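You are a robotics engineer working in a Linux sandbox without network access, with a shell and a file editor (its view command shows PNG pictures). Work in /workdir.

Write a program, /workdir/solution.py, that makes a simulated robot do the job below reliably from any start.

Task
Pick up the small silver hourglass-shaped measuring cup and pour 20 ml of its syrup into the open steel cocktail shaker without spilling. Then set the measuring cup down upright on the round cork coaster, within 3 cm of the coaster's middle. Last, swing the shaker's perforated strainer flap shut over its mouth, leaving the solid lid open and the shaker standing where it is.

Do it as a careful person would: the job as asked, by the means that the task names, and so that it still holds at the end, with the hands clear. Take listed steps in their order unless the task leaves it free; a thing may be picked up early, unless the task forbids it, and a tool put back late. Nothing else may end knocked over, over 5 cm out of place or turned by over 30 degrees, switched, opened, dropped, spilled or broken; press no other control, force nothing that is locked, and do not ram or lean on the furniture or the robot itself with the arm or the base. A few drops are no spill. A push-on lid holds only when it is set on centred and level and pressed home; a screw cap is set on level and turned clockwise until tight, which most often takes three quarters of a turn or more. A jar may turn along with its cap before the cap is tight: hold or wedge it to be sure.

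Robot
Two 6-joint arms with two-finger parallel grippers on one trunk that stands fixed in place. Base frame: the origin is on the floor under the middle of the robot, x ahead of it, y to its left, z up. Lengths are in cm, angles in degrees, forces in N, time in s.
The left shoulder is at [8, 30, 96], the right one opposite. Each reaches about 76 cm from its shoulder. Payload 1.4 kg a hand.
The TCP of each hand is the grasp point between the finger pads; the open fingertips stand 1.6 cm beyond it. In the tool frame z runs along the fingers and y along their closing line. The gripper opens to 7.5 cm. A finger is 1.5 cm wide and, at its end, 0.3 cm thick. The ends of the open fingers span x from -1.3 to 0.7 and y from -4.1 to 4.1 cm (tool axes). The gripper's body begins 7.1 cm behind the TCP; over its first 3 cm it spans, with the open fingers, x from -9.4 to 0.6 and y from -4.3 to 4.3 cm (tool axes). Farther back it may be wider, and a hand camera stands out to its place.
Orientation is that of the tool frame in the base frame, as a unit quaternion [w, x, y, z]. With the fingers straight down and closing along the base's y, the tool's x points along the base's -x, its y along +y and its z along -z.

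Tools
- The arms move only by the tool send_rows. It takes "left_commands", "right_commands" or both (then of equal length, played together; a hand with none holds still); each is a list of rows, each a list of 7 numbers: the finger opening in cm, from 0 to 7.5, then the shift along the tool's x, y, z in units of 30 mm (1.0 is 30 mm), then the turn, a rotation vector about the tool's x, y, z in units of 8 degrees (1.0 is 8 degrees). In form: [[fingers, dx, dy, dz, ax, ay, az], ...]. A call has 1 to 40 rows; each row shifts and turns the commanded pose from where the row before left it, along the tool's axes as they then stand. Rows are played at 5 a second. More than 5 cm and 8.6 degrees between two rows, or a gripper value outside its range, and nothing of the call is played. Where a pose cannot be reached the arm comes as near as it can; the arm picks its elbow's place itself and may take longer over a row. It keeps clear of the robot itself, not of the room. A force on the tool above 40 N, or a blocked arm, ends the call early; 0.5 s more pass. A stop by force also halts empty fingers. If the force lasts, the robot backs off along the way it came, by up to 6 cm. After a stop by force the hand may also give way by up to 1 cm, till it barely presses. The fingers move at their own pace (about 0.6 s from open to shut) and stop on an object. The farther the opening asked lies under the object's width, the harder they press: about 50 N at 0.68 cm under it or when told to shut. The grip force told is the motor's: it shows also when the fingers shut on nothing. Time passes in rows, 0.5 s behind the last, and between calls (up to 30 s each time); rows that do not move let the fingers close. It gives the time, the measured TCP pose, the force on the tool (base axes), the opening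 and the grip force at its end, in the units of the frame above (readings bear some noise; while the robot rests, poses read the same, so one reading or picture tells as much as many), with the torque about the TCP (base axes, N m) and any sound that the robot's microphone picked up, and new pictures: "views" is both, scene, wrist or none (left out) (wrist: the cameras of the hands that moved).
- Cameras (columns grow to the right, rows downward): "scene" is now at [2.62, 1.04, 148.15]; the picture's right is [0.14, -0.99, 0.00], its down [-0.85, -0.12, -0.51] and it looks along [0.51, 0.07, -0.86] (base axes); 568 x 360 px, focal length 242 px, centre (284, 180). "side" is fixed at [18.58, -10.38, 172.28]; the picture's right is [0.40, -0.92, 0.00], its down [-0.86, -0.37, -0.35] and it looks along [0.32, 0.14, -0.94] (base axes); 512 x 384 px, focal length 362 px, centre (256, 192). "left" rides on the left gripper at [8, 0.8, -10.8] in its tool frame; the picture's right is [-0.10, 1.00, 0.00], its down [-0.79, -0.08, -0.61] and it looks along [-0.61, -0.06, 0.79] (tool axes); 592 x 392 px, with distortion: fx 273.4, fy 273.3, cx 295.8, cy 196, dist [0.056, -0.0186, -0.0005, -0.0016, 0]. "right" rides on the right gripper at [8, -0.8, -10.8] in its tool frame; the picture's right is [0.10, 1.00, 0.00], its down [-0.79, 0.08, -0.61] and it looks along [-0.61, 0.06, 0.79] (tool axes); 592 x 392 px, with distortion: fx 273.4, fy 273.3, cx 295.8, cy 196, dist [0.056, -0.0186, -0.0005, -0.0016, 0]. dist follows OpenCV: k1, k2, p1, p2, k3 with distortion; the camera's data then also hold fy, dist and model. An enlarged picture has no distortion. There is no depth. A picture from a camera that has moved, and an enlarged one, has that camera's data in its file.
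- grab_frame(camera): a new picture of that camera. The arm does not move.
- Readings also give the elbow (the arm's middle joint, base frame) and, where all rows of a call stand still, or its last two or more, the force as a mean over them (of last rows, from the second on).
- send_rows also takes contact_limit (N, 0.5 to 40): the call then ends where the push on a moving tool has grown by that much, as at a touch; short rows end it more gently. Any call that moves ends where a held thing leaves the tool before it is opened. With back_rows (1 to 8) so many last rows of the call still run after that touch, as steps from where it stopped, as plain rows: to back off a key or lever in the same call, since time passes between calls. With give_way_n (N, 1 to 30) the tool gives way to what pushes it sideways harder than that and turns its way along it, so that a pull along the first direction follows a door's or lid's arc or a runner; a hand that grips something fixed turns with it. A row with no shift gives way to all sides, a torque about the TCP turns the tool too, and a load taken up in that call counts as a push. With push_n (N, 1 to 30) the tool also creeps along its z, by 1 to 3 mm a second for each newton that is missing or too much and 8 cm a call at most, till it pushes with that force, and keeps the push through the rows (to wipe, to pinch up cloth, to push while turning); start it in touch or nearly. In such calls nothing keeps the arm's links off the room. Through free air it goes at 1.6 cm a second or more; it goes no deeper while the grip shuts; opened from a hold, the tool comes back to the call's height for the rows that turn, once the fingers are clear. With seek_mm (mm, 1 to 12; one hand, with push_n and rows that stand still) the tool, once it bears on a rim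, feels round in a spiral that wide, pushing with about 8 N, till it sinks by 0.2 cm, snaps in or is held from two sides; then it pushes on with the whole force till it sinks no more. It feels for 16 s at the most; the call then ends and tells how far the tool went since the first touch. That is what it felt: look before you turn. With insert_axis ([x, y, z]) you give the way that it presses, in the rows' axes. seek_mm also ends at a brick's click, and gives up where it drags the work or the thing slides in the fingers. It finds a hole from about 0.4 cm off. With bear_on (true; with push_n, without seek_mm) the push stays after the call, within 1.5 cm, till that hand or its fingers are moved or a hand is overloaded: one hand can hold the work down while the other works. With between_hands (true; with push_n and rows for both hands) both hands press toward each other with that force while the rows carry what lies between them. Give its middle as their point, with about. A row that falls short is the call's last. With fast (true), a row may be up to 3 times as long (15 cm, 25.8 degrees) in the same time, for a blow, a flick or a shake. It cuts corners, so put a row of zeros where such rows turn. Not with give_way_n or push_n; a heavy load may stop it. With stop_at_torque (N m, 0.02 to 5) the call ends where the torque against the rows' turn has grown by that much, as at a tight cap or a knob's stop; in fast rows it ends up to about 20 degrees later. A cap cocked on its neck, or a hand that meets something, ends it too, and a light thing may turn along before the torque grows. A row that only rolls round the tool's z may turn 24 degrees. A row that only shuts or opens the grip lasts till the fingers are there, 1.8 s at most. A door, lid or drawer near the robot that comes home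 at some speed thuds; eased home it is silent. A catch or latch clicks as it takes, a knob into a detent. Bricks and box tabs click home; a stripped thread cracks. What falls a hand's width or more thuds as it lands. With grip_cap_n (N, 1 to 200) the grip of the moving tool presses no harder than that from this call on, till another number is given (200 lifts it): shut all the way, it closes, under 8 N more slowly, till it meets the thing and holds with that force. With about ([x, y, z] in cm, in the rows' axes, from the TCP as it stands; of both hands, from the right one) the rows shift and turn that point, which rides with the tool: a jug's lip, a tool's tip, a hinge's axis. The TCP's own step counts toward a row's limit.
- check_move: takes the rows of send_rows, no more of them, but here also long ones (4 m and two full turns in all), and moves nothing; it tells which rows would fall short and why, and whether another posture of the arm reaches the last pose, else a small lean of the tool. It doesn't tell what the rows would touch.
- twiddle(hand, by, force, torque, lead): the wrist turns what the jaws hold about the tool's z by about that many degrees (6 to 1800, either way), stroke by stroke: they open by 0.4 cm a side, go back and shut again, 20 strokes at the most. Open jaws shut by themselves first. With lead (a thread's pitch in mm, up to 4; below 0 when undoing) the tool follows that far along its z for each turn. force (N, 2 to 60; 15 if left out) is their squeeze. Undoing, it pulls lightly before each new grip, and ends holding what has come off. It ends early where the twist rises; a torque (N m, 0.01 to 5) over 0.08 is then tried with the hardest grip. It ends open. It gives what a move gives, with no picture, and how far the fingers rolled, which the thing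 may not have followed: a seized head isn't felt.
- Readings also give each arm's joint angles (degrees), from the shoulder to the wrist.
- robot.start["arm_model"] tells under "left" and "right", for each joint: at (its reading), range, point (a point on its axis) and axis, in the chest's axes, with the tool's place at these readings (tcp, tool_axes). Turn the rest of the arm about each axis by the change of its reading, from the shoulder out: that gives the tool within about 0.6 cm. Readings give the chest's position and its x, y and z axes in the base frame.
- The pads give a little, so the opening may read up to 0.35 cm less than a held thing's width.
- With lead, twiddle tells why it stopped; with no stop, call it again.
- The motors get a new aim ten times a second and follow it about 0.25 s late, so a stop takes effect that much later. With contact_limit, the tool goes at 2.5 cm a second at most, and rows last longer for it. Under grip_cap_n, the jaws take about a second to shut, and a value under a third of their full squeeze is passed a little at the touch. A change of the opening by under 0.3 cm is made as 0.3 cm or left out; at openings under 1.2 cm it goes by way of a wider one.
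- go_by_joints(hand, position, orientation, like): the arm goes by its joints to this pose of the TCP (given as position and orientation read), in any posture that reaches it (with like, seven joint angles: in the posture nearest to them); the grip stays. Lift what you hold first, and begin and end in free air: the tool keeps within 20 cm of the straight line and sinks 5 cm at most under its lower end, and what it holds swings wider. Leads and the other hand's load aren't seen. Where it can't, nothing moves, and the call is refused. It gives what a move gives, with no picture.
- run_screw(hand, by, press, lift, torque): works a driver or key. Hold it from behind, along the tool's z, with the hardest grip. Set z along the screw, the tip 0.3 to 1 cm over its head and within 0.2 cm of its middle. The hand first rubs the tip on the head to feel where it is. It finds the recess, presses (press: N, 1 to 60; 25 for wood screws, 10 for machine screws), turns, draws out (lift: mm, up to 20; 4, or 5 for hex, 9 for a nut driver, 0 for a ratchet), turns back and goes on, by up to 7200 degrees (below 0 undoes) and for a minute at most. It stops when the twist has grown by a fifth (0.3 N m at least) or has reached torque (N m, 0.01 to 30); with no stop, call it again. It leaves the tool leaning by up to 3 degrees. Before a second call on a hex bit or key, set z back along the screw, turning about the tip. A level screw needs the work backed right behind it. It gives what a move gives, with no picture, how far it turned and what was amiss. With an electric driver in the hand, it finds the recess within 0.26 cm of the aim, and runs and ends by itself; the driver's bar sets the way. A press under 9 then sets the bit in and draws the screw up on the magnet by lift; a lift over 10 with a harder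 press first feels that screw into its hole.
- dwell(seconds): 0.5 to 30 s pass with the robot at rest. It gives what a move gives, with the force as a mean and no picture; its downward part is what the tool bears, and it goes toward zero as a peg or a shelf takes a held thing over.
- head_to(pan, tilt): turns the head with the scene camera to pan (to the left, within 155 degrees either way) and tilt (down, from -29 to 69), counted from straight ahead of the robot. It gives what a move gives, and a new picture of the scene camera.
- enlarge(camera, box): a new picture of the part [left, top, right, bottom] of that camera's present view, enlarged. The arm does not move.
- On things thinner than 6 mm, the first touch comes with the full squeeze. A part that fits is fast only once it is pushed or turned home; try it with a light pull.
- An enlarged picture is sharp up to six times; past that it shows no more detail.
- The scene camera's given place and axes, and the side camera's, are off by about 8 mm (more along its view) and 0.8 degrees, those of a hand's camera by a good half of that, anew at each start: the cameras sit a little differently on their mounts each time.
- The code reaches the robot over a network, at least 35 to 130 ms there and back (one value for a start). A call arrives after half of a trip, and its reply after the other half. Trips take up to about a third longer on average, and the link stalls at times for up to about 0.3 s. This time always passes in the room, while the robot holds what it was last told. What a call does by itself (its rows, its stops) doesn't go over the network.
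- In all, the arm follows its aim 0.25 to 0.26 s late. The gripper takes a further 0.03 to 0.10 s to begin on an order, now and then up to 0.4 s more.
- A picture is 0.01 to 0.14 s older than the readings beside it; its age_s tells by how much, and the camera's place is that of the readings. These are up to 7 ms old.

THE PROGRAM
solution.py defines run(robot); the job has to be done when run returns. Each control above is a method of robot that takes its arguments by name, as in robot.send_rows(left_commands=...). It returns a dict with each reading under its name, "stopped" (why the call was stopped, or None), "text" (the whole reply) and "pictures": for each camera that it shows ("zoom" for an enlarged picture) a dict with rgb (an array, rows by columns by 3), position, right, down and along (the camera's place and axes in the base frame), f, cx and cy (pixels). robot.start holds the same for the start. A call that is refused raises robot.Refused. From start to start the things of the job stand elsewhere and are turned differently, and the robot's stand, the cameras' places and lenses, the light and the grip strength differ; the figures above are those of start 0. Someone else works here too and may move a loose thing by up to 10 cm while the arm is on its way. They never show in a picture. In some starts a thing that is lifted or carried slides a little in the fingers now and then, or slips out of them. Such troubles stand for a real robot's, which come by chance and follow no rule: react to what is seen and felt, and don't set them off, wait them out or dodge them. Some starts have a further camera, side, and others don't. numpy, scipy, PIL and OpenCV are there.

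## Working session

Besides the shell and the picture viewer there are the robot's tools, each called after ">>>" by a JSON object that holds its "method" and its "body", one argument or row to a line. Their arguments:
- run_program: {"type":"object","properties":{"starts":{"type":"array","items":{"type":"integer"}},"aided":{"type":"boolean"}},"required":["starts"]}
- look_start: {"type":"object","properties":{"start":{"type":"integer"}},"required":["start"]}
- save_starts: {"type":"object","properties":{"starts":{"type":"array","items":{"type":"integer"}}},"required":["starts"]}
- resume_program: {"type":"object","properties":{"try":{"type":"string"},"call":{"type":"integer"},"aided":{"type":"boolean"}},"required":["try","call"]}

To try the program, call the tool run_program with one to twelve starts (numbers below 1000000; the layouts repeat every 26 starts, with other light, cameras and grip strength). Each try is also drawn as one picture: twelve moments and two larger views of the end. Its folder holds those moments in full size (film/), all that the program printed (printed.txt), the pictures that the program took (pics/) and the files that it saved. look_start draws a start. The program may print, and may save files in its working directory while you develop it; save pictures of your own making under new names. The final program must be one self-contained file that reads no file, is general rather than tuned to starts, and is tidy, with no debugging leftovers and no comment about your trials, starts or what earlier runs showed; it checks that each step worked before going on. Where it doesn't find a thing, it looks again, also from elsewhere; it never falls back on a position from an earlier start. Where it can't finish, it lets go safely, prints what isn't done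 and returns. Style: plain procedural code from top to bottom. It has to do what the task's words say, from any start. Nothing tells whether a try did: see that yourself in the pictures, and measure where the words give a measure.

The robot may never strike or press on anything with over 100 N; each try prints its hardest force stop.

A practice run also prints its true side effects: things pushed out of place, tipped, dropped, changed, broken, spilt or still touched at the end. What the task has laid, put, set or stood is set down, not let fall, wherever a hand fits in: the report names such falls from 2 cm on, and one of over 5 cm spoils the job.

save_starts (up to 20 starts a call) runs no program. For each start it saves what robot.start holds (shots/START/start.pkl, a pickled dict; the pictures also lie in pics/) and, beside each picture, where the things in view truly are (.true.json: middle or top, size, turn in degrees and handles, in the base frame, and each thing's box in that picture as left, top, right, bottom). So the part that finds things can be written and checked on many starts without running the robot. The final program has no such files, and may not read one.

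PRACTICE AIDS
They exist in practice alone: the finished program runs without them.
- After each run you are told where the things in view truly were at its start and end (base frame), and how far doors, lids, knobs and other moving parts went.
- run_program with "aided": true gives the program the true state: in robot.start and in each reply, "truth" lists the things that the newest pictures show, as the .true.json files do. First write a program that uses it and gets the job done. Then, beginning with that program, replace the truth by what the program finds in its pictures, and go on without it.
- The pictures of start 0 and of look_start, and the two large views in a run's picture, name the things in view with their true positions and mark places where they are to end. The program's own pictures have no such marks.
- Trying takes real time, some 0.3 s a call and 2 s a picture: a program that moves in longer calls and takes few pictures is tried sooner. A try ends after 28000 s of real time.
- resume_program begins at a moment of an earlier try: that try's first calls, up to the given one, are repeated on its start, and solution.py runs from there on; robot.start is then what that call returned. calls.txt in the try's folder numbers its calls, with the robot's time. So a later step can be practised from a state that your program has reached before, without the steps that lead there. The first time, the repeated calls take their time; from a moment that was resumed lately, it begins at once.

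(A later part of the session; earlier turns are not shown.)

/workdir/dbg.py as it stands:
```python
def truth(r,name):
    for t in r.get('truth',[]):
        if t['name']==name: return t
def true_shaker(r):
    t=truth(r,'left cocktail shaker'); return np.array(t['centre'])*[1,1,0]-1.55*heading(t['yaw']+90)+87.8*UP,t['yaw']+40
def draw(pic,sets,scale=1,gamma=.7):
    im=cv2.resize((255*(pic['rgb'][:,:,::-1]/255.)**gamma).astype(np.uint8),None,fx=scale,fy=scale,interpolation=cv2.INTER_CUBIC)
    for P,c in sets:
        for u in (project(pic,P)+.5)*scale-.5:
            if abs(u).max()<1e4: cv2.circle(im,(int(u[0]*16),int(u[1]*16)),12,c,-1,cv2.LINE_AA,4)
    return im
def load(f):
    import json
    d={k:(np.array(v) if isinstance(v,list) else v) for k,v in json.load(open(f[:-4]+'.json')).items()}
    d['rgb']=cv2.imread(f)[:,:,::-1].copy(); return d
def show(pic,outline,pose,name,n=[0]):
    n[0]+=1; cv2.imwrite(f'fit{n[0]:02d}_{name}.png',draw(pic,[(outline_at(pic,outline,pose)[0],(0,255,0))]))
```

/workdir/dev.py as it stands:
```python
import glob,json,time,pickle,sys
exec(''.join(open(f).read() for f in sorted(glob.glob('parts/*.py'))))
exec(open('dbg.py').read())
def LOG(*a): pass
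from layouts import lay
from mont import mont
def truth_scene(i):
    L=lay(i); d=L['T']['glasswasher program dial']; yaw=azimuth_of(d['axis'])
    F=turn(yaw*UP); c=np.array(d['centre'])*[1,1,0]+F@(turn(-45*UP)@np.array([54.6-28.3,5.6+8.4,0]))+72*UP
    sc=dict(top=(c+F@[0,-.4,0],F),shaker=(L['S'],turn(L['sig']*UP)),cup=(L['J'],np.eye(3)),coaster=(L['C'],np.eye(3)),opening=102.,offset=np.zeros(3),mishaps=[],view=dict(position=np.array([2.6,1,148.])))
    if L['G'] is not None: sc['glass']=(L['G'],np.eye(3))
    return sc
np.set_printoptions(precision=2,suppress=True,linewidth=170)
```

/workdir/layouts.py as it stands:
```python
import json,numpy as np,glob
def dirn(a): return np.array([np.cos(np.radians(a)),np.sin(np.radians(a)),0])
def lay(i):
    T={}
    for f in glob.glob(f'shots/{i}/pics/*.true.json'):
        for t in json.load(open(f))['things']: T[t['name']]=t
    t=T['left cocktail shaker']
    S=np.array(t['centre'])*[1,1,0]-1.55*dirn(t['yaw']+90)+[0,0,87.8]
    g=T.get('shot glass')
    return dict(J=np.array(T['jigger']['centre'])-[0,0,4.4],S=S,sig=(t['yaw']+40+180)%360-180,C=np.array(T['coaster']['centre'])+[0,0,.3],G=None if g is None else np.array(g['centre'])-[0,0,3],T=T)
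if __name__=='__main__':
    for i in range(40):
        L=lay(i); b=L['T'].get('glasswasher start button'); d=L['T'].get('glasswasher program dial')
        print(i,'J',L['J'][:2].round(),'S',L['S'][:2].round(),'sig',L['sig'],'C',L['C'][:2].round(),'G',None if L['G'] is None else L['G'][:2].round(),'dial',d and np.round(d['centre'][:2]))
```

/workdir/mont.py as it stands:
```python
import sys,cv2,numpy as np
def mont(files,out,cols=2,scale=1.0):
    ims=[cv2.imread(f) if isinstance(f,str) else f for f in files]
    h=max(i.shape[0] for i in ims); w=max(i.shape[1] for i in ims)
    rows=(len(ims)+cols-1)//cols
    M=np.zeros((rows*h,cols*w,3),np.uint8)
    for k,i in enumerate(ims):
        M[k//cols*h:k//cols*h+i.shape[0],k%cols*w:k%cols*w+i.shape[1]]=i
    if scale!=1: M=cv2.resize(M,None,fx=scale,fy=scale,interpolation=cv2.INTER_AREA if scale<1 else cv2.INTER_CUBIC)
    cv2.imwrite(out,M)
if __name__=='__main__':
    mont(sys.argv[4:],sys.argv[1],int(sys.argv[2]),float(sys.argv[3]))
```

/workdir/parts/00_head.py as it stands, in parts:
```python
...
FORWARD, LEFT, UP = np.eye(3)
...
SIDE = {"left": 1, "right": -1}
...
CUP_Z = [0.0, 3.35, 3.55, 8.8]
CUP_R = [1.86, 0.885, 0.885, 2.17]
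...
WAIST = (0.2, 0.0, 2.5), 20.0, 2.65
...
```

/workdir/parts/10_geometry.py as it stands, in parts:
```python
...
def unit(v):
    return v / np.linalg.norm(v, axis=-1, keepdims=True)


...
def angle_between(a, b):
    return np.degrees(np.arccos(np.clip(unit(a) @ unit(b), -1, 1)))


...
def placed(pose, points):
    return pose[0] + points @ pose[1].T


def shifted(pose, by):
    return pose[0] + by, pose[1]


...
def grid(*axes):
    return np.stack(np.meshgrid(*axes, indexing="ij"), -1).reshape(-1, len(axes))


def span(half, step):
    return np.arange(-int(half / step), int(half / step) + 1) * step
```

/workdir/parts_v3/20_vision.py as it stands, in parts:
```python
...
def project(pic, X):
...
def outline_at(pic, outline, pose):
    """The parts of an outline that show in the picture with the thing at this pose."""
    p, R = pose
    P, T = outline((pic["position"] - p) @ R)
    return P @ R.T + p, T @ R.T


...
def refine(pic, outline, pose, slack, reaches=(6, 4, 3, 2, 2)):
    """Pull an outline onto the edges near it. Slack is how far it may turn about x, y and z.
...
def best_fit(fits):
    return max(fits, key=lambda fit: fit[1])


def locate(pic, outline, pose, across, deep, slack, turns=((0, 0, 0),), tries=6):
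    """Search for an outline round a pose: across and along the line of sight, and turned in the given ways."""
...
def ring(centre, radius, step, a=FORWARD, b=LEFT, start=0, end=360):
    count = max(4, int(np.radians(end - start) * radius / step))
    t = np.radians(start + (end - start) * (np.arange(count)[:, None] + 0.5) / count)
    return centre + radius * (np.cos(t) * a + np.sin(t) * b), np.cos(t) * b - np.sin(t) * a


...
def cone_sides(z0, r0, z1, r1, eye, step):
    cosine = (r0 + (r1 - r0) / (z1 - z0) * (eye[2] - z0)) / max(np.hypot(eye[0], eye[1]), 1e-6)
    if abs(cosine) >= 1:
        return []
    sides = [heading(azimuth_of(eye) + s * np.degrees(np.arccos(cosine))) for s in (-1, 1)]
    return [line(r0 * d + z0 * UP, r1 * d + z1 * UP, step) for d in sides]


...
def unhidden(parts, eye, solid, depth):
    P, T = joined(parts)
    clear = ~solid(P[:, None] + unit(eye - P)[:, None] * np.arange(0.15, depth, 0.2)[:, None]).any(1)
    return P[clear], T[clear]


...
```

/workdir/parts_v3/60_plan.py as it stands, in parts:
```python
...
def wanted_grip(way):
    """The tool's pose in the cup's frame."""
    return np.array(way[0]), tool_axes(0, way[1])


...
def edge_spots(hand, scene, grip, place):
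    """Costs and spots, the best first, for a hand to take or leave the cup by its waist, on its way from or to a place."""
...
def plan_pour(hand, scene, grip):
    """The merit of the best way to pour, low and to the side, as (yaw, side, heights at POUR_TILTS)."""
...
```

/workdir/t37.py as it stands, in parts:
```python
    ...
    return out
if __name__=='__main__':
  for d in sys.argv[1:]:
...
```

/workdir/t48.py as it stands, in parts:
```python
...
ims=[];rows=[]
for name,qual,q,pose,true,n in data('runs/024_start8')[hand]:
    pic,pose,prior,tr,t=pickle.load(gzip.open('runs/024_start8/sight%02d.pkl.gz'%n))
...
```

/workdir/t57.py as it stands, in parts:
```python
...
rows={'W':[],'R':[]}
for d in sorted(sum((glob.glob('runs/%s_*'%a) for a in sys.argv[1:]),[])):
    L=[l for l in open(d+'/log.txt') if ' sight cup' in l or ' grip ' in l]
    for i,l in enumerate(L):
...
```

```bash
cd /workdir/runs/027_start211; python3 ../../mont.py /workdir/v/a.png 3 1 fit14_sight.jpg fit15_sight.jpg fit16_sight.jpg fit26_sight.jpg fit27_sight.jpg fit28_sight.jpg; grep "true cup" log.txt | sed -n 8,22p; head -2 log.txt | cut -c1-50; grep calib log.txt; cd /workdir;  grep -v "true cup\| survey \| level " runs/027_start533/log.txt | awk '$1>=75 && $1<=135' | cut -c1-260
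```

```text
50    true cup [41.4, 6.5, 79.0] 2
54    true cup [41.4, 11.5, 78.9] 2
58    true cup [41.2, 16.5, 78.6] 1
83    true cup [41.3, 16.7, 76.4] 0
91    true cup [41.3, 16.7, 76.4] 0
93    true cup [41.3, 16.7, 76.4] 0
116    true cup [41.3, 16.7, 76.4] 0
124    true cup [41.3, 16.7, 76.4] 0
126    true cup [41.3, 16.7, 76.4] 0
148    true cup [41.3, 16.7, 76.4] 0
156    true cup [41.3, 16.7, 76.4] 0
159    true cup [41.3, 16.7, 76.4] 0
170    true cup [41.0, 16.7, 78.2] 1
176    true cup [50.4, 24.0, 89.8] 0
176    true cup [50.4, 24.0, 89.8] 0
4 rows l 12 [30.3 35.2 96.1] lag [0.3 0.1 0.1] lea
7 rows r 12 [ 30.3 -35.1  96. ] lag [ 0.3 -0.1  0.
7 calibrate left [ 2.77  2.32 -2.16] [1.  0.2 0.5] 0.54 lean [-2.96  1.72] #1
7 calibrate right [ 1.88 -0.89 -0.86] [ 0.08 -0.68  0.27] 0.66 lean [1.56 1.25] #2
75 rows l 2 [ 73.8  -4.3 100.6] lag [0.1 0.2 2.9] lead [ 0.1 -0.2 -1.8] F [ 4.6 -3.7  0. ] w 2.73 q [ 30.  74.   0.  26.  -3. 111.  38.] 
76 rows l 2 [73.7 -4.3 99.7] lag [0.1 0.2 2.1] lead [-0.  -0.2 -1.8] F [-2.8  2.5 -1.6] w 2.73 q [ 30.  74.   0.  28.  -3. 111.  38.] 
76 tilt 40 39.36
81 rows l 18 [ 73.7  -5.2 102.9] lag [-0.1  0.2  2.6] lead [-0.  -0.2 -1.8] F [-4.   1.4  0.4] w 2.73 q [ 30.  72.   0.  36. -18. 110.  55.] 
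81 grip [2.52 0.04 0.34] z[-0.96 -0.01 -0.29] 0.52 lean [-9.77 48.2 ] #17
81 sight shaker [-0.39  0.32 -0.24] 0.21 lean [-0.72 -2.87] #18
84 rows l 2 [ 73.8  -5.2 102.9] lag [-0.   0.2  2.7] lead [-0.  -0.2 -1.8] F [-5.3  2.9  0.9] w 2.73 q [ 30.  72.   0.  35. -18. 111.  56.] 
85 rows l 2 [ 73.9  -5.1 103. ] lag [0.  0.2 2.8] lead [ 0.  -0.2 -1.8] F [ 0.6 -0.4 -1.1] w 2.73 q [ 30.  72.   0.  34. -18. 111.  56.] 
86 rows l 2 [ 73.9  -5.1 102.9] lag [0.1 0.2 2.7] lead [-0.  -0.2 -1.8] F [-4.5  2.4  0.3] w 2.73 q [ 30.  72.   0.  35. -18. 111.  56.] 
87 rows l 2 [ 73.9  -5.1 102.9] lag [0.1 0.2 2.7] lead [-0.  -0.2 -1.8] F [-4.3  3.   0.7] w 2.73 q [ 30.  72.   0.  35. -18. 111.  56.] 
88 rows l 2 [ 73.8  -5.1 103. ] lag [0.  0.2 2.8] lead [-0.1 -0.2 -1.8] F [-0.2  0.5  1.3] w 2.73 q [ 30.  72.   0.  36. -19. 110.  55.] 
88 tilt 61.04 61.20
90 rows l 9 [ 73.9  -5.2 103.6] lag [0.1 0.3 2.9] lead [-0.1 -0.2 -1.8] F [-9.8  6.6  0.1] w 2.73 q [ 30.  72.   0.  36. -23. 111.  60.] 
90 grip [2.53 0.01 0.3 ] z[-0.96 -0.01 -0.29] 0.53 lean [-10.73  51.13] #19
90 sight shaker [-0.6   0.19 -0.28] 0.21 lean [-0.67 -3.65] #20
94 rows l 2 [ 73.8  -5.2 103.6] lag [-0.   0.2  2.9] lead [-0.1 -0.2 -1.8] F [-3.   1.3  0.8] w 2.73 q [ 30.  73.   0.  36. -23. 111.  60.] 
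95 rows l 2 [ 73.9  -5.2 103.5] lag [-0.   0.2  2.8] lead [-0.  -0.2 -1.8] F [-10.1   5.1   0.3] w 2.73 q [ 30.  73.   0.  36. -23. 112.  60.] 
96 rows l 2 [ 73.9  -5.2 103.5] lag [-0.   0.2  2.8] lead [ 0.  -0.2 -1.8] F [-4.1  2.8  0.6] w 2.73 q [ 30.  73.   0.  36. -23. 112.  60.] 
97 rows l 2 [ 73.9  -5.2 103.5] lag [-0.   0.2  2.9] lead [ 0.  -0.2 -1.8] F [-4.5  2.7 -0.2] w 2.73 q [ 30.  73.   0.  36. -23. 112.  61.] 
98 rows l 2 [ 74.   -5.2 103.4] lag [0.1 0.3 2.8] lead [ 0.  -0.2 -1.8] F [-15.2   9.1  -0.4] w 2.73 q [ 30.  73.   0.  35. -22. 112.  61.] 
98 tilt 67.54 67.75
99 rows l 3 [ 74.   -5.2 103.7] lag [0.1 0.2 2.7] lead [ 0.  -0.2 -1.8] F [-3.   2.7 -1. ] w 2.73 q [ 30.  73.   0.  35. -22. 112.  62.] 
100 rows l 2 [ 73.9  -5.2 103.9] lag [0.1 0.3 2.9] lead [-0.  -0.2 -1.8] F [-2.7  1.4 -0.2] w 2.73 q [ 30.  73.   0.  35. -23. 112.  62.] 
101 rows l 2 [ 74.   -5.2 103.9] lag [0.1 0.3 2.9] lead [-0.1 -0.3 -1.8] F [-2.2  1.6 -0.4] w 2.73 q [ 30.  73.   0.  35. -23. 112.  62.] 
102 rows l 2 [ 73.9  -5.2 103.9] lag [0.1 0.3 2.9] lead [-0.1 -0.3 -1.8] F [ 1.8 -0.5  0.1] w 2.73 q [ 30.  73.   0.  36. -24. 112.  62.] 
103 rows l 2 [ 73.9  -5.2 103.7] lag [0.1 0.3 2.7] lead [-0.1 -0.3 -1.8] F [-1.2  0.3 -0.1] w 2.73 q [ 30.  73.   0.  35. -23. 112.  62.] 
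108 rows l 20 [ 73.9  -5.2 103.7] lag [0.1 0.3 2.7] lead [-0.1 -0.3 -1.8] F [-2.   0.9 -0.1] w 2.73 q [ 30.  73.   0.  35. -23. 112.  62.] 
108 grip [ 2.56 -0.01  0.31] z[-0.96 -0.   -0.29] 0.58 lean [-11.1   52.03] #21
108 tilt 69.04 69.59
111 rows l 21 [ 73.5  -3.4 102. ] lag [ 2.5 -2.4  5.3] lead [-0.1 -0.3 -1.8] F [-6.   3.2  1.4] w 2.73 q [ 30.  75.   0.  18.   7. 112.  29.]  left hand out of reach, approached as far as the arm can: row 13 (row 13: the arm is stretched; short by 0.2 cm and 4
111 TROUBLE the left arm didn't get through: it fell short
116 rows l 28 [ 72.8  -2.4 100.1] lag [ 1.8 -1.7  1.6] lead [0. 0. 0.] F [-2.8  1.9  2. ] w 2.73 q [ 31.  75.   0.  16.  13. 114.  21.]  left hand out of reach, approached as far as the arm can: row 22 (row 22: the arm is stretched; short by 0.3 cm and 4.0 deg
116 TROUBLE the left arm didn't get through: it fell short
116 edge 1.31 [46.26 20.11 73.03]
116 route 0.17 3 [46.28 19.97 82.57] z[ 0.62 -0.74 -0.26]
126 rows l 34 [45.6 20.3 81.7] lag [-0.7  0.4 -0.9] lead [0. 0. 0.] F [ 0.8 -0.7  2.6] w 2.69 q [ -1.  34.   0. 140. -54.  44. -22.] 
126 grip [2.46 0.06 0.35] z[-0.96 -0.   -0.29] 0.64 lean [ 1.08 -0.81] #22
129 rows l 8 [45.3 20.4 76.4] lag [-1.1  0.5 -0.9] lead [0. 0. 0.] F [-0.9 -1.4  2. ] w 2.69 q [ -1.  49.   0. 139. -66.  44. -22.] 
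130 rows l 3 [46.1 20.1 77.1] lag [-1.1  0.6 -1. ] lead [ 0.9 -0.4  0.7] F [-0.9  0.   2.4] w 2.69 q [ -1.  50.   0. 138. -69.  43. -20.] 
131 rows l 2 [46.4 20.  77.2] lag [-1.1  0.7 -1.1] lead [ 1.1 -0.6  0.9] F [-0.9  1.1  2.2] w 2.69 q [ -1.  50.   0. 137. -70.  43. -20.] 
132 rows l 2 [46.3 20.1 76.8] lag [-1.1  0.8 -1.1] lead [ 1.1 -0.6  0.9] F [-2.6  0.3  6. ] w 2.69 q [ -1.  51.   0. 137. -71.  43. -20.] 
133 rows l 2 [46.3 20.  76.5] lag [-1.1  0.7 -1.1] lead [ 1.1 -0.6  0.9] F [-1.6  0.3  2.5] w 2.69 q [ -1.  52.   0. 136. -71.  43. -20.] 
134 rows l 2 [46.3 20.  76.2] lag [-1.2  0.7 -1.1] lead [ 1.1 -0.6  0.9] F [-0.4  0.7  2.7] w 2.69 q [ -1.  53.   0. 136. -72.  43. -20.] 
135 rows l 2 [46.4 20.  75.9] lag [-1.1  0.8 -1.1] lead [ 1.1 -0.6  0.9] F [-0.7  0.8  2.4] w 2.69 q [ -1.  54.   0. 136. -72.  43. -20.] 
```

View /workdir/v/a.png

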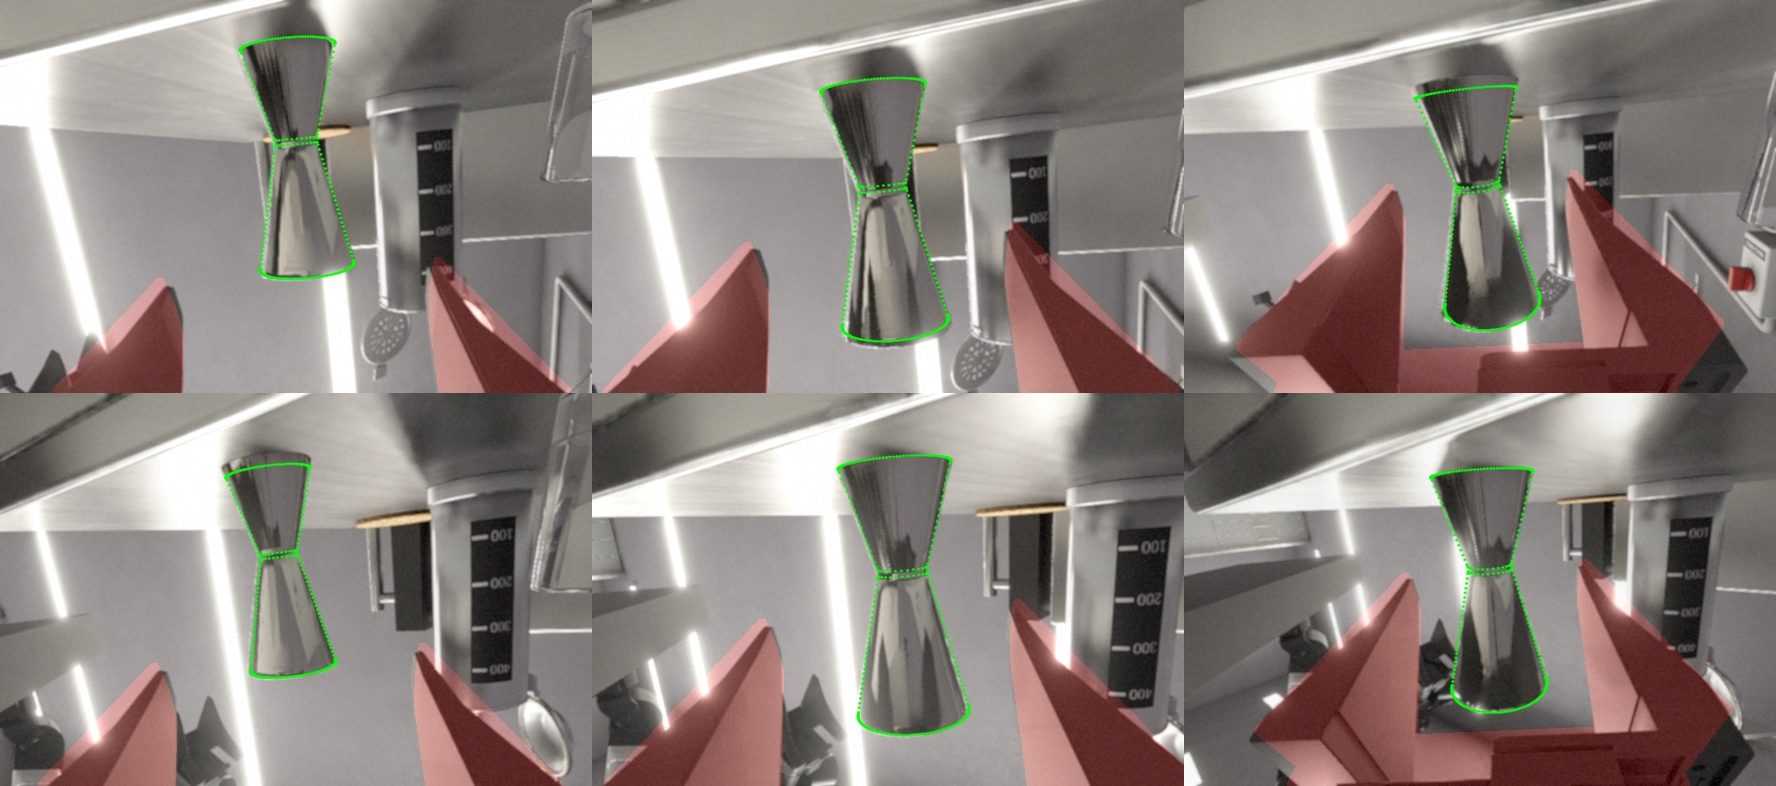

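```bash
cd /workdir; export OMP_NUM_THREADS=1; cat > t58.py <<'E'
from dev import *
import gzip
ims=[]
for d,n in ('027_start211',15),('027_start211',16),('026_start2',17):
    pic,pose,prior,tr,t=pickle.load(gzip.open('runs/%s/sight%02d.pkl.gz'%(d,n)))
    mid=pose[0]+4.4*UP; ray=unit(mid-pic['position']); out=[]
    for dd in np.arange(-1.2,.5,.2):
        best=(None,0)
        for dz in np.arange(-.4,.41,.1):
            f=refine(pic,cup_outline,shifted(pose,ray*dd+dz*UP),[4,4,.01],(3,2,2,2))
            best=best_fit([best,f])
        out.append(best); print(d,n,'%.1f'%dd,'%.2f %.2f'%((best[0][0]-pose[0])@ray,(best[0][0]-pose[0])[2]),'%.2f'%best[1])
    for p in (None,out[2][0]):
        im=draw(pic,[(outline_at(pic,cup_outline,p)[0][::3],(0,255,0))] if p else [],scale=2.6)
        u=(project(pic,mid)*2.6).astype(int); ims.append(im[100:1000,u[0]-170:u[0]+170])
cv2.imwrite('v/a.png',np.hstack(ims))
E
python3 t58.py
```

```text
027_start211 15 -1.2 -0.85 0.20 0.45
027_start211 15 -1.0 -0.67 -0.05 0.53
027_start211 15 -0.8 -0.67 0.11 0.56
027_start211 15 -0.6 -0.21 0.09 0.57
027_start211 15 -0.4 -0.20 0.09 0.57
027_start211 15 -0.2 -0.20 0.09 0.57
027_start211 15 -0.0 0.03 0.00 0.60
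027_start211 15 0.2 0.06 0.00 0.59
027_start211 15 0.4 0.06 0.00 0.60
027_start211 16 -1.2 -1.20 -0.18 0.40
027_start211 16 -1.0 -1.04 -0.58 0.40
027_start211 16 -0.8 -0.78 -0.51 0.45
027_start211 16 -0.6 -0.67 -0.30 0.53
027_start211 16 -0.4 -0.60 -0.29 0.54
027_start211 16 -0.2 -0.04 -0.01 0.60
027_start211 16 -0.0 -0.03 -0.00 0.59
027_start211 16 0.2 -0.01 -0.00 0.59
027_start211 16 0.4 0.02 0.01 0.60
026_start2 17 -1.2 -0.86 -0.24 0.53
026_start2 17 -1.0 -0.76 -0.28 0.64
026_start2 17 -0.8 -0.74 -0.28 0.67
026_start2 17 -0.6 -0.43 -0.28 0.59
026_start2 17 -0.4 -0.17 -0.09 0.63
026_start2 17 -0.2 -0.08 -0.01 0.65
026_start2 17 -0.0 -0.09 -0.01 0.64
026_start2 17 0.2 -0.06 -0.01 0.65
026_start2 17 0.4 -0.08 -0.01 0.65
```

View /workdir/v/a.png

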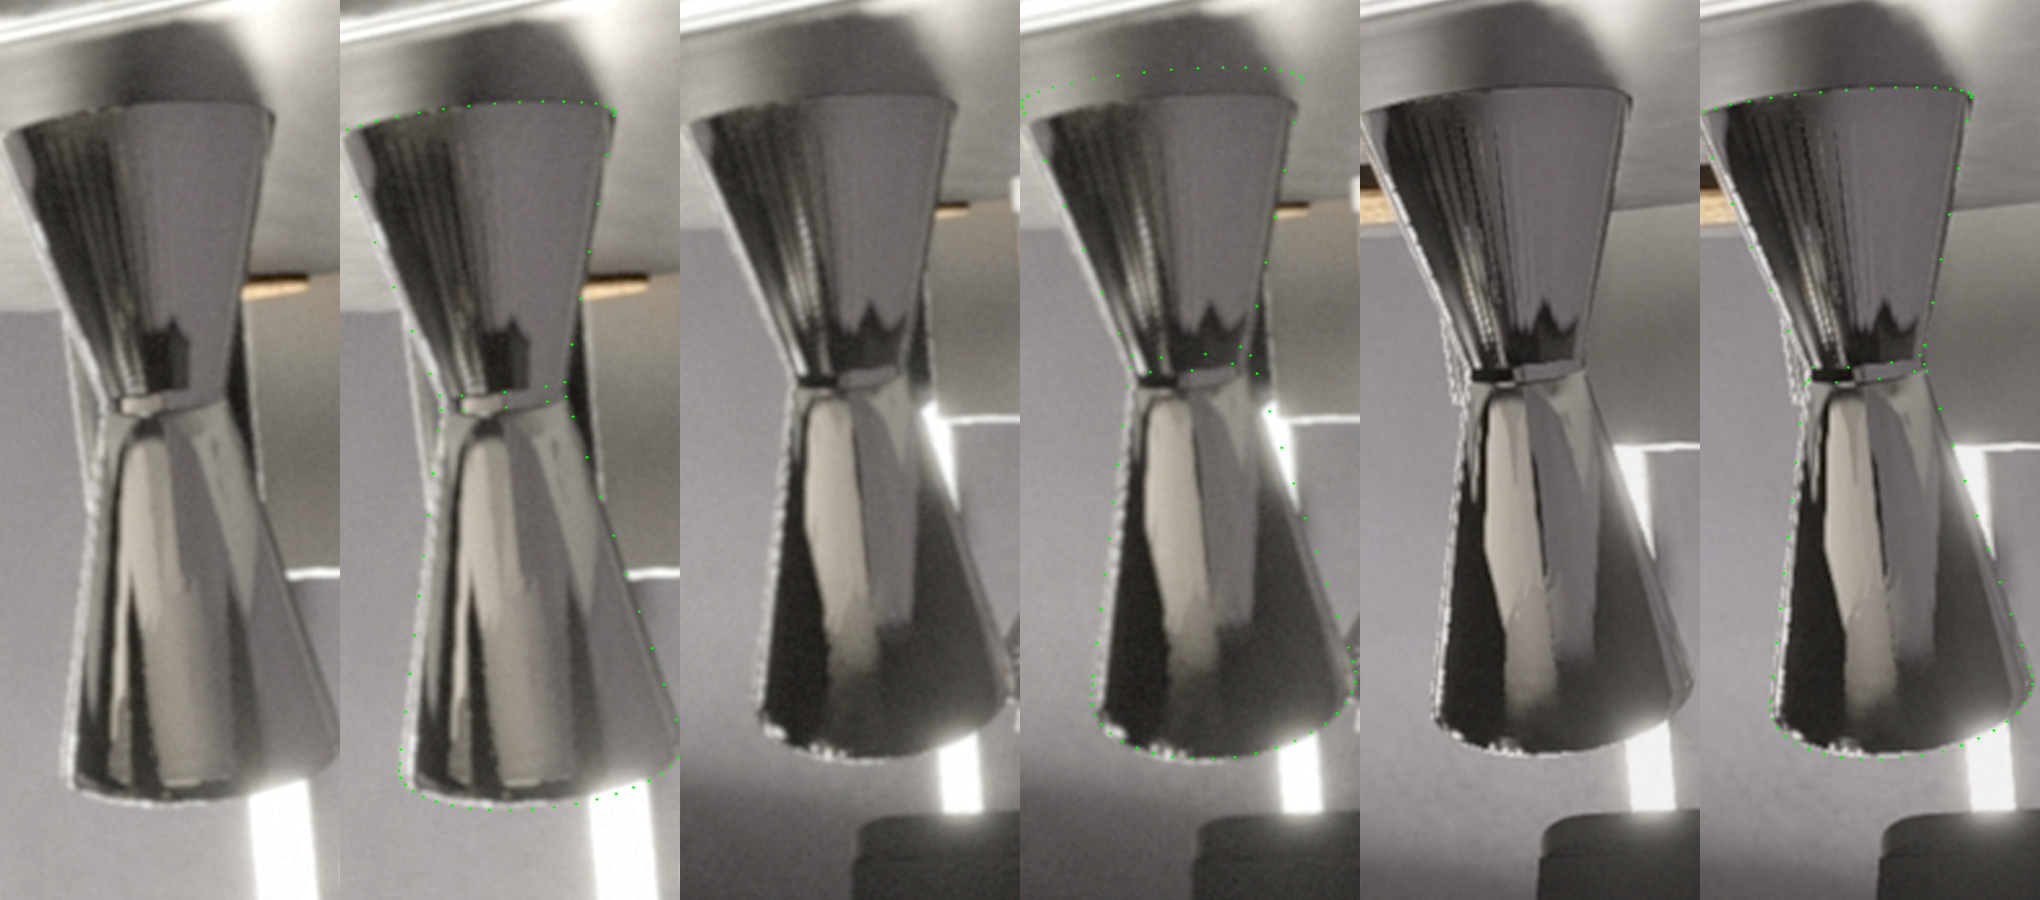

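```bash
cd /workdir; export OMP_NUM_THREADS=1; cat > t59.py <<'E'
from dev import *
import dev,gzip
def make(side,rs=(0.1,0.2,0.2,0.1)):
    def o(eye):
        parts = [ring(z * UP, r, step) for z, r, step in zip(CUP_Z, CUP_R, rs)]
        parts += cone_sides(CUP_Z[0], CUP_R[0], CUP_Z[1], CUP_R[1], eye, side)
        parts += cone_sides(CUP_Z[2], CUP_R[2], CUP_Z[3], CUP_R[3], eye, side)
        return unhidden(parts, eye, inside_cup, 9)
    return o
def picks(runs):
    out=[]
    for d in sorted(sum((glob.glob('runs/%s_*'%a) for a in runs),[])):
        if d.endswith('024_start8') or d.endswith('024_start24'): continue
        S=[]
        for l in open(d+'/log.txt'):
            if ' sight cup' in l:
                n=int(l.split('#')[1]); x=pickle.load(gzip.open(d+'/sight%02d.pkl.gz'%n))
                if x[2][1]>2: S=[]
                S.append((d,n,*x))
                if len(S)==3: out.append(S)
    return out
def fit(pic,prior,o):
    reach=prior[1]; leans = grid(*[span(reach, 4)] * 2) @ [pic["right"], pic["along"]]
    return locate(pic, o, prior[0], reach, reach, [4,4,.01], leans, 6 + len(leans))
def report(name,PK,fit):
    D=[];Q=[]
    for S in PK:
        F=[fit(s[2],s[4]) for s in S[1:]]; mid=[placed(f[0],4*UP) for f in F]; ray=unit(mid[1]-S[2][2]['position'])
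        waist=abs(angle_between(S[2][4][3][1][:,2],UP)-110)<5
        D.append([(mid[1]-mid[0])@ray,(mid[1]-mid[0])[2],waist,angle_between(F[0][0][1][:,2],F[1][0][1][:,2])]);Q.append([f[1] for f in F])
    D=np.array(D);Q=np.array(Q)
    for w in (1,0):
        d=D[D[:,2]==w]; print(name,'W' if w else 'R',len(d),'mean',d[:,:2].mean(0),'std',d[:,:2].std(0),'n>.35',(np.abs(d[:,0]-np.median(d[:,0]))>.35).sum(),'ang %.2f'%d[:,3].mean(),'Q',Q[D[:,2]==w].mean(0),Q[D[:,2]==w].min(0),flush=True)
    return D
if __name__=='__main__':
    PK=picks(['024','025','026','027']); print(len(PK))
    for side in .2,.4,.7:
        o=make(side); report(side,PK,lambda pic,prior:fit(pic,prior,o))
E
time python3 t59.py
```

```text
103
0.2 W 45 mean [0.13 0.04] std [0.27 0.16] n>.35 7 ang 1.03 Q [0.68 0.66] [0.49 0.53]
0.2 R 58 mean [0.27 0.01] std [0.32 0.15] n>.35 14 ang 1.16 Q [0.66 0.72] [0.55 0.62]
0.4 W 45 mean [0.12 0.03] std [0.21 0.11] n>.35 3 ang 1.17 Q [0.65 0.64] [0.5  0.51]
0.4 R 58 mean [0.2  0.04] std [0.33 0.15] n>.35 9 ang 0.92 Q [0.63 0.74] [0.51 0.58]
0.7 W 45 mean [0.08 0.01] std [0.14 0.08] n>.35 1 ang 1.30 Q [0.64 0.64] [0.51 0.54]
0.7 R 58 mean [0.16 0.05] std [0.2  0.11] n>.35 7 ang 1.03 Q [0.62 0.75] [0.51 0.6 ]
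real	1m21.951s
user	1m20.569s
sys	0m1.296s
```

```bash
cd /workdir; export OMP_NUM_THREADS=1; cat > t60.py <<'E'
from t59 import *
PK=picks(['024','025','026','027'])
for side,rs in (.55,(.1,.2,.2,.1)),(.85,(.1,.2,.2,.1)),(1.1,(.1,.2,.2,.1)),(.7,(.1,.12,.12,.1)),(.5,(.07,.1,.1,.07)),(.7,(.07,.1,.1,.07)),(.7,(.07,.2,.2,.1)):
    o=make(side,rs); report((side,rs),PK,lambda pic,prior:fit(pic,prior,o))
E
time python3 t60.py
```

```text
(0.55, (0.1, 0.2, 0.2, 0.1)) W 45 mean [0.1  0.01] std [0.17 0.1 ] n>.35 2 ang 1.26 Q [0.64 0.64] [0.47 0.54]
(0.55, (0.1, 0.2, 0.2, 0.1)) R 58 mean [0.16 0.06] std [0.29 0.14] n>.35 9 ang 1.01 Q [0.62 0.74] [0.49 0.58]
(0.85, (0.1, 0.2, 0.2, 0.1)) W 45 mean [0.1  0.01] std [0.2 0.1] n>.35 2 ang 1.26 Q [0.64 0.64] [0.47 0.54]
(0.85, (0.1, 0.2, 0.2, 0.1)) R 58 mean [0.15 0.05] std [0.22 0.12] n>.35 7 ang 1.06 Q [0.62 0.75] [0.51 0.6 ]
(1.1, (0.1, 0.2, 0.2, 0.1)) W 45 mean [0.11 0.02] std [0.17 0.1 ] n>.35 2 ang 1.20 Q [0.64 0.65] [0.49 0.54]
(1.1, (0.1, 0.2, 0.2, 0.1)) R 58 mean [0.17 0.06] std [0.2  0.11] n>.35 6 ang 1.03 Q [0.61 0.75] [0.52 0.61]
(0.7, (0.1, 0.12, 0.12, 0.1)) W 45 mean [0.09 0.01] std [0.14 0.08] n>.35 0 ang 1.11 Q [0.63 0.65] [0.5  0.51]
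(0.7, (0.1, 0.12, 0.12, 0.1)) R 58 mean [0.21 0.02] std [0.26 0.15] n>.35 8 ang 1.15 Q [0.6  0.74] [0.5  0.58]
(0.5, (0.07, 0.1, 0.1, 0.07)) W 45 mean [0.1  0.01] std [0.16 0.1 ] n>.35 1 ang 1.28 Q [0.63 0.64] [0.5  0.49]
(0.5, (0.07, 0.1, 0.1, 0.07)) R 58 mean [0.24 0.01] std [0.31 0.15] n>.35 10 ang 1.11 Q [0.6  0.73] [0.5 0.6]
(0.7, (0.07, 0.1, 0.1, 0.07)) W 45 mean [0.12 0.  ] std [0.21 0.1 ] n>.35 1 ang 1.16 Q [0.63 0.64] [0.51 0.52]
(0.7, (0.07, 0.1, 0.1, 0.07)) R 58 mean [0.21 0.02] std [0.21 0.12] n>.35 6 ang 1.15 Q [0.6  0.73] [0.48 0.57]
(0.7, (0.07, 0.2, 0.2, 0.1)) W 45 mean [0.09 0.01] std [0.15 0.09] n>.35 0 ang 1.16 Q [0.64 0.64] [0.49 0.54]
(0.7, (0.07, 0.2, 0.2, 0.1)) R 58 mean [0.21 0.03] std [0.17 0.1 ] n>.35 3 ang 1.04 Q [0.62 0.74] [0.51 0.59]
real	3m23.036s
user	3m14.925s
sys	0m7.978s
```

```bash
cd /workdir; grep -v "true cup\| survey \| level " runs/027_start533/log.txt | awk '$1>=0 && $1<=75' | cut -c1-230 | tail -32; grep -h " pour " runs/02[67]*/log.txt
```

```text
27 rows l 7 [38.9 14.6 78. ] lag [-0.   0.1  0.1] lead [0. 0. 0.] F [-0.3  0.7  3.2] w 7.49 q [  9.  40.   0. 150. -66.  46. -25.] 
27 sight cup [0.27 0.09 0.17] 0.63 lean [-1.77 -0.29] #7
30 rows l 7 [41.6 11.  77.7] lag [0.  0.1 0.2] lead [0. 0. 0.] F [-1.8  0.6  2.7] w 7.49 q [ 15.  45.   0. 142. -68.  51. -20.] 
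30 sight cup [ 0.01 -0.04  0.1 ] 0.60 lean [-1.39  1.4 ] #8
32 rows l 7 [41.6 10.9 75.1] lag [-0.  -0.1  0. ] lead [0. 0. 0.] F [-0.7 -0.2  2.3] w 7.49 q [ 15.  53.   0. 140. -75.  50. -18.] 
37 rows l 8 [41.6 10.9 75.1] lag [-0.  -0.1  0.1] lead [0. 0. 0.] F [ 0.4 -1.3  1.6] w 2.77 q [ 15.  53.   0. 140. -76.  50. -18.] 
38 rows l 6 [41.3 11.  76.7] lag [-0.3 -0.  -0.6] lead [0. 0. 0.] F [ 0.2 -1.1 -3.8] w 2.77 q [ 15.  48.   0. 142. -71.  50. -18.] 
40 rows l 3 [41.5 11.1 77. ] lag [-0.3  0.1 -0.7] lead [0.2 0.  0.4] F [ 0.2 -0.3 -3. ] w 2.77 q [ 15.  47.   0. 142. -71.  50. -18.] 
40 grip [2.45 0.07 0.44] z[-0.95 -0.01 -0.31] 0.62 lean [-0.31 -0.54] #9
40 route 0.61 3 [59.34 -8.5  88.03] z[ 0.95 -0.07 -0.31]
46 rows l 22 [58.7 -8.7 87.7] lag [-0.6 -0.2 -0.3] lead [0. 0. 0.] F [-6.2  5.  -0.7] w 2.73 q [ 46.  59.   0.  68. -10. 130.  15.] 
46 grip [2.53 0.02 0.25] z[-0.96 -0.01 -0.29] 0.69 lean [ 2.21 -0.27] #10
46 sight shaker [1.07 1.16 0.22] 0.56 lean [-0.37 -1.23] #11
46 pour 0.03 [ -3.03 105.    16.    16.    15.    14.    15.    14.    15.  ]
46 route 0.08 1 [70.25 -0.66 98.19] z[ 0.96 -0.04 -0.28]
54 rows l 12 [70.  -0.9 98.7] lag [-0.2 -0.2  0.5] lead [0. 0. 0.] F [ 4.8 -3.9  2.2] w 2.73 q [ 33.  66.   0.  33.  13. 120.   8.] 
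54 grip [2.65 0.04 0.45] z[-0.96 -0.01 -0.28] 0.68 lean [ 0.09 -1.31] #12
57 rows l 9 [72.1 -2.6 99. ] lag [-0.3 -0.1 -0.3] lead [0. 0. 0.] F [ 1.7 -1.8  1.1] w 2.73 q [ 31.  71.   0.  26.   8. 115.  21.] 
57 grip [ 2.45 -0.01  0.34] z[-0.96 -0.   -0.28] 0.64 lean [-2.96 16.22] #13
57 sight shaker [ 0.76 -0.01  0.27] 0.34 lean [ 0.04 -1.64] #14
61 rows l 3 [72.5 -2.7 97.7] lag [-0.8 -0.  -1.6] lead [0. 0. 0.] F [ 2.7 -2.7 -1.3] w 2.73 q [ 31.  77.   0.  17.  14. 115.  21.]  left hand out of reach, approached as far as the arm can: row 2 (row 2: the arm is stretched; shor
62 rows l 5 [72.6 -2.6 99.3] lag [-1.3 -0.  -1.4] lead [0.7 0.  1.3] F [ 0.9 -1.4 -0.1] w 2.73 q [ 31.  76.   0.  17.  13. 115.  21.]  left hand out of reach, approached as far as the arm can: row 2 (row 2: the arm is stretched; s
63 rows l 3 [72.8 -2.5 97.5] lag [-1.   0.1 -1.9] lead [0.5 0.  0. ] F [ 4.5 -2.6 -2.7] w 2.73 q [ 31.  76.   0.  18.  12. 114.  21.]  left hand out of reach, approached as far as the arm can: row 2 (row 2: the arm is stretched; s
64 rows l 5 [ 72.9  -2.4 101.2] lag [-0.8  0.3  0.3] lead [ 0.4 -0.1  1.5] F [-1.9  0.   0. ] w 2.73 q [ 31.  75.   0.  16.  12. 115.  21.]  left hand out of reach, approached as far as the arm can: row 3 (row 3: the arm is stretc
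65 rows l 5 [72.8 -2.4 96.6] lag [-0.8  0.5 -1.3] lead [ 0.3 -0.2 -1.5] F [ 3.3 -1.6 -3.5] w 2.73 q [ 31.  78.   0.  15.  14. 114.  21.]  left hand out of reach, approached as far as the arm can: row 3 (row 3: the arm is stretched
65 tilt 18.00 16.38
70 rows l 20 [ 73.5  -4.1 101.6] lag [-0.2  0.2  2.2] lead [0. 0. 0.] F [-12.9   6.8  -0.8] w 2.73 q [ 30.  70.   0.  33.  -8. 112.  38.] 
70 grip [2.49 0.04 0.37] z[-0.95 -0.01 -0.3 ] 0.61 lean [-9.73 34.96] #15
70 sight shaker [-0.26  0.17 -0.27] 0.22 lean [-0.9  -2.99] #16
73 rows l 2 [ 73.6  -4.2 102. ] lag [-0.1  0.1  2.5] lead [0. 0. 0.] F [-1.8  0.1 -0.1] w 2.73 q [ 30.  71.   0.  30.  -6. 111.  38.] 
74 rows l 4 [ 73.7  -4.2 100.7] lag [-0.1  0.2  3. ] lead [ 0.1 -0.1 -1.8] F [-2.2  0.4  0.5] w 2.73 q [ 30.  72.   0.  30.  -6. 111.  38.] 
75 rows l 2 [ 73.8  -4.3 100.6] lag [0.1 0.2 2.9] lead [ 0.1 -0.2 -1.8] F [ 4.6 -3.7  0. ] w 2.73 q [ 30.  74.   0.  26.  -3. 111.  38.] 
47 pour 0.74 [-43.95 -75.    12.    11.    10.     9.     8.     8.     9.  ]
104 pour 0.80 [  9.03 -75.    12.    11.    10.     9.     8.     8.     9.  ]
114 pour 0.58 [-51.16  75.    12.    11.    10.     9.     9.    10.    11.  ]
108 pour 0.83 [-33.71 -90.    12.    11.    10.     9.     8.     9.    10.  ]
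59 pour 0.80 [-60.99  90.    12.    11.    10.     9.     8.     7.     8.  ]
148 pour 0.82 [-49.93 -90.    12.    11.    10.     9.    10.    11.    12.  ]
46 pour 0.49 [-27.45 -75.    16.    15.    15.    14.    13.    12.    12.  ]
123 pour 0.81 [25.1 90.  12.  11.  10.   9.   9.  10.  11. ]
111 pour 0.87 [-49.7 -75.   12.   11.   10.    9.    8.    8.    9. ]
115 pour 0.86 [27.7 75.  12.  11.  10.   9.   8.   9.  10. ]
117 pour 0.78 [-5.28 90.   12.   11.   10.    9.    8.    9.   10.  ]
48 pour 0.80 [-1.42 90.   16.   15.   14.   13.   12.   13.   13.  ]
170 pour 0.89 [ 8.32 90.   14.   13.   12.   11.   12.   12.   13.  ]
252 pour 0.64 [-11.78  90.    16.    15.    14.    13.    12.    13.    14.  ]
117 pour 0.92 [-25.86 -90.    14.    13.    12.    11.    12.    12.    13.  ]
52 pour 0.90 [15.86 90.   12.   11.   10.   10.   11.   12.   13.  ]
172 pour 0.78 [25.83 90.   12.   11.   10.    9.   10.   11.   12.  ]
46 pour 0.40 [-13.28 -90.    16.    16.    15.    14.    13.    12.    11.  ]
51 pour 0.81 [26.11 90.   12.   11.   10.    9.   10.   11.   12.  ]
176 pour 0.87 [-16.02 -75.    12.    11.    10.     9.     8.     8.     9.  ]
52 pour 0.79 [-54.98  90.    13.    12.    11.    10.    10.    11.    12.  ]
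131 pour 0.91 [-49.65 -90.    12.    11.    10.    10.    11.    12.    13.  ]
108 pour 0.88 [-50.35 -75.    12.    11.    10.     9.     8.     7.     8.  ]
112 pour 0.31 [10.43 90.   16.   16.   16.   15.   15.   14.   14.  ]
47 pour 0.73 [-56.19 -75.    12.    11.    10.     9.     8.     8.     9.  ]
46 pour 0.03 [ -3.03 105.    16.    16.    15.    14.    15.    14.    15.  ]
48 pour 0.84 [22.46 90.   12.   11.   10.    9.    9.   10.   11.  ]
```

View /workdir/runs/027_start533/film.png

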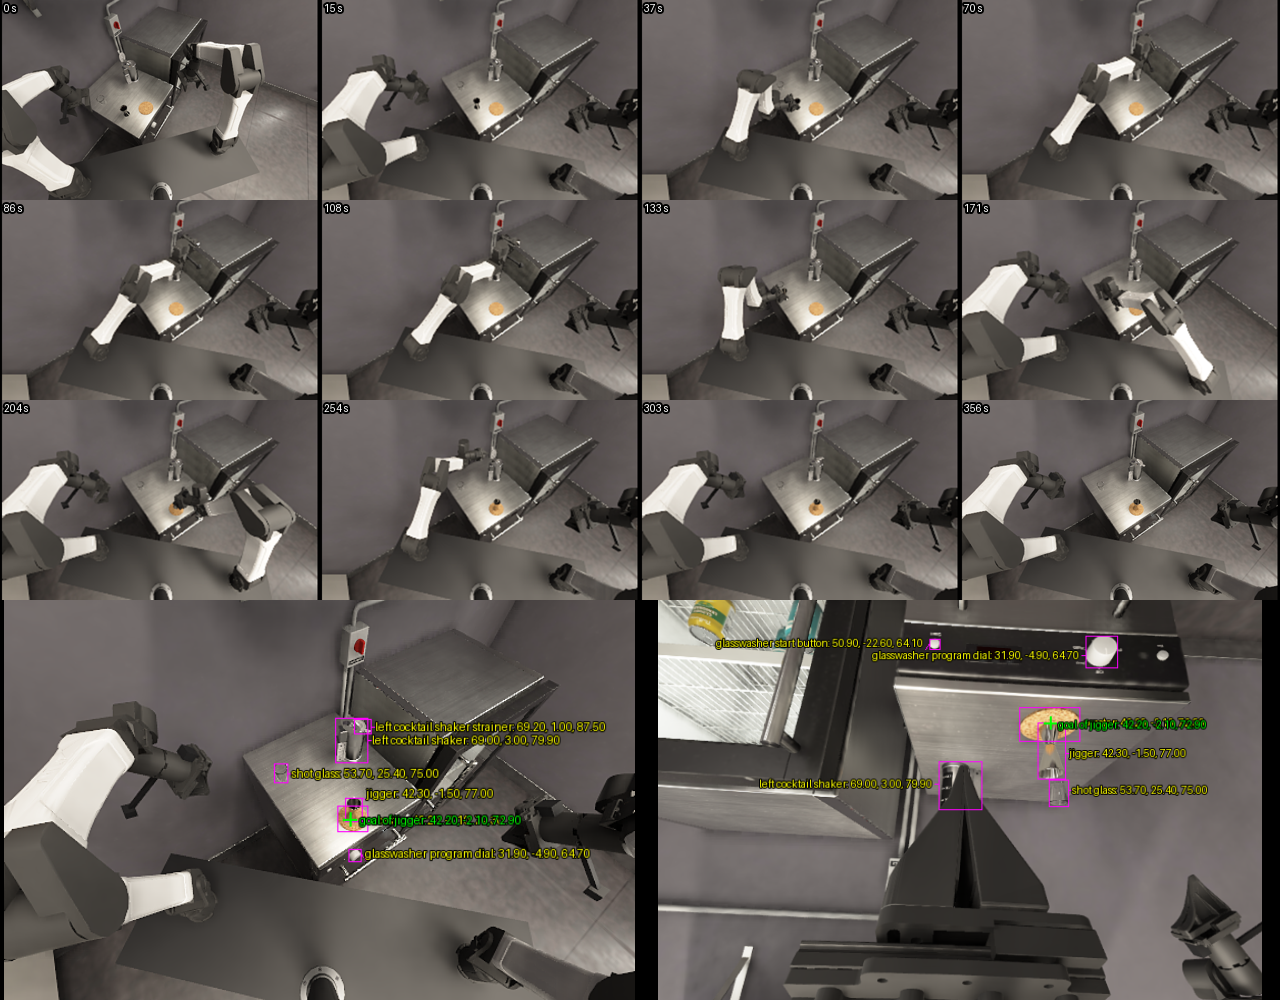

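```bash
cd /workdir; export OMP_NUM_THREADS=1; cat > t61.py <<'E'
from dev import *
g=wanted_grip(WAIST)
for i in range(26):
    sc=truth_scene(i); out=[]
    for h in SIDE:
        r,pl=plan_pour(h,sc,g); out.append('%s %.2f yaw %.0f side %.0f h %.0f'%(h[0],r,pl[0],pl[1],pl[2][-2]))
        if h=='left': rl=r
    if rl<.6:
        for h in SIDE:
            o=edge_spots(h,sc,g,sc['cup'][0]); out.append('%s edge %s'%(h[0],[round(x[0],1) for x in o[:3]]))
    print(i,sc['shaker'][0][:2],' | '.join(out),flush=True)
E
python3 t61.py | sed 's/np.float64//g'
```

```text
0 [66.28 12.37] l 0.69 yaw -36 side -90 h 12 | r -0.41 yaw 35 side -105 h 11
1 [71.97  2.2 ] l 0.33 yaw -13 side -90 h 12 | r 0.12 yaw 36 side -105 h 11 | l edge [(0.6), (0.7), (0.8)] | r edge [(1.6), (1.7), (1.7)]
2 [65.16 -2.76] l 0.88 yaw -49 side -90 h 11 | r 0.82 yaw -15 side -90 h 12
3 [57.4  5.4] l 0.88 yaw -16 side -75 h 8 | r 0.78 yaw -15 side -75 h 8
4 [65.    8.82] l 0.88 yaw -50 side -75 h 8 | r 0.59 yaw 23 side -90 h 13
5 [44.1  14.87] l 0.84 yaw 28 side 75 h 8 | r 0.88 yaw 30 side 75 h 8
6 [63.58 -8.88] l 0.85 yaw -54 side 90 h 10 | r 0.88 yaw 20 side -75 h 8
7 [45.9   1.62] l 0.82 yaw -5 side 90 h 11 | r 0.83 yaw 68 side -75 h 8
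8 [70.63  5.35] l 0.81 yaw -1 side 90 h 13 | r 0.00 yaw 19 side 105 h 11
9 [63.05  9.58] l 0.91 yaw -50 side -90 h 12 | r 0.16 yaw 15 side -90 h 14
10 [60.77 16.76] l 0.86 yaw -24 side -90 h 11 | r 0.19 yaw 30 side -90 h 12
11 [67.84  8.65] l 0.29 yaw 21 side 90 h 13 | r 0.07 yaw 32 side 105 h 14 | l edge [(0.8), (0.8), (0.8)] | r edge [(1.0), (1.1), (1.1)]
12 [54.75 11.46] l 0.84 yaw 9 side -75 h 8 | r 0.88 yaw 10 side -75 h 8
13 [69.5   1.53] l 0.30 yaw -4 side 105 h 15 | r 0.83 yaw 36 side 90 h 12 | l edge [(0.5), (0.6), (0.9)] | r edge [(1.3), (1.4), (1.6)]
14 [63.03  8.78] l 0.82 yaw 10 side -75 h 8 | r 0.88 yaw 14 side -75 h 8
15 [64.62 12.03] l 0.81 yaw 23 side 90 h 11 | r 0.54 yaw 36 side 90 h 9
16 [75.05 11.85] l 0.53 yaw -15 side 90 h 13 | r -13.78 yaw -29 side -90 h 4 | l edge [(0.9), (1.0), (1.0)] | r edge [(0.9), (1.0), (1.0)]
17 [58.88  5.92] l 0.88 yaw -44 side -75 h 8 | r 0.88 yaw -6 side -90 h 12
18 [45.06 -4.12] l 0.88 yaw -51 side 75 h 8 | r 0.81 yaw 14 side -75 h 8
19 [56.9  13.64] l 0.26 yaw 42 side 75 h 13 | r 0.80 yaw 71 side 90 h 12 | l edge [(0.4), (0.7), (0.8)] | r edge [(1.3), (1.5), (1.5)]
20 [71.86  9.83] l 0.54 yaw -27 side -75 h 12 | r -14.42 yaw 21 side 45 h 10 | l edge [(0.4), (0.5), (0.6)] | r edge [(1.6), (1.7), (1.7)]
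21 [46.15  2.72] l 0.83 yaw 26 side 90 h 11 | r 0.80 yaw 29 side 90 h 11
22 [51.47 -1.46] l 0.83 yaw 25 side 90 h 11 | r 0.88 yaw 42 side 75 h 8
23 [72.24  7.95] l 0.84 yaw 2 side 90 h 12 | r -13.65 yaw 20 side 45 h 6
24 [70.08 -3.8 ] l 0.29 yaw -38 side 90 h 9 | r 0.88 yaw 22 side -75 h 8 | l edge [(0.7), (0.8), (0.8)] | r edge [(1.3), (1.3), (1.3)]
25 [57.26 15.04] l 0.87 yaw -56 side -75 h 8 | r 0.46 yaw 11 side -90 h 13
```

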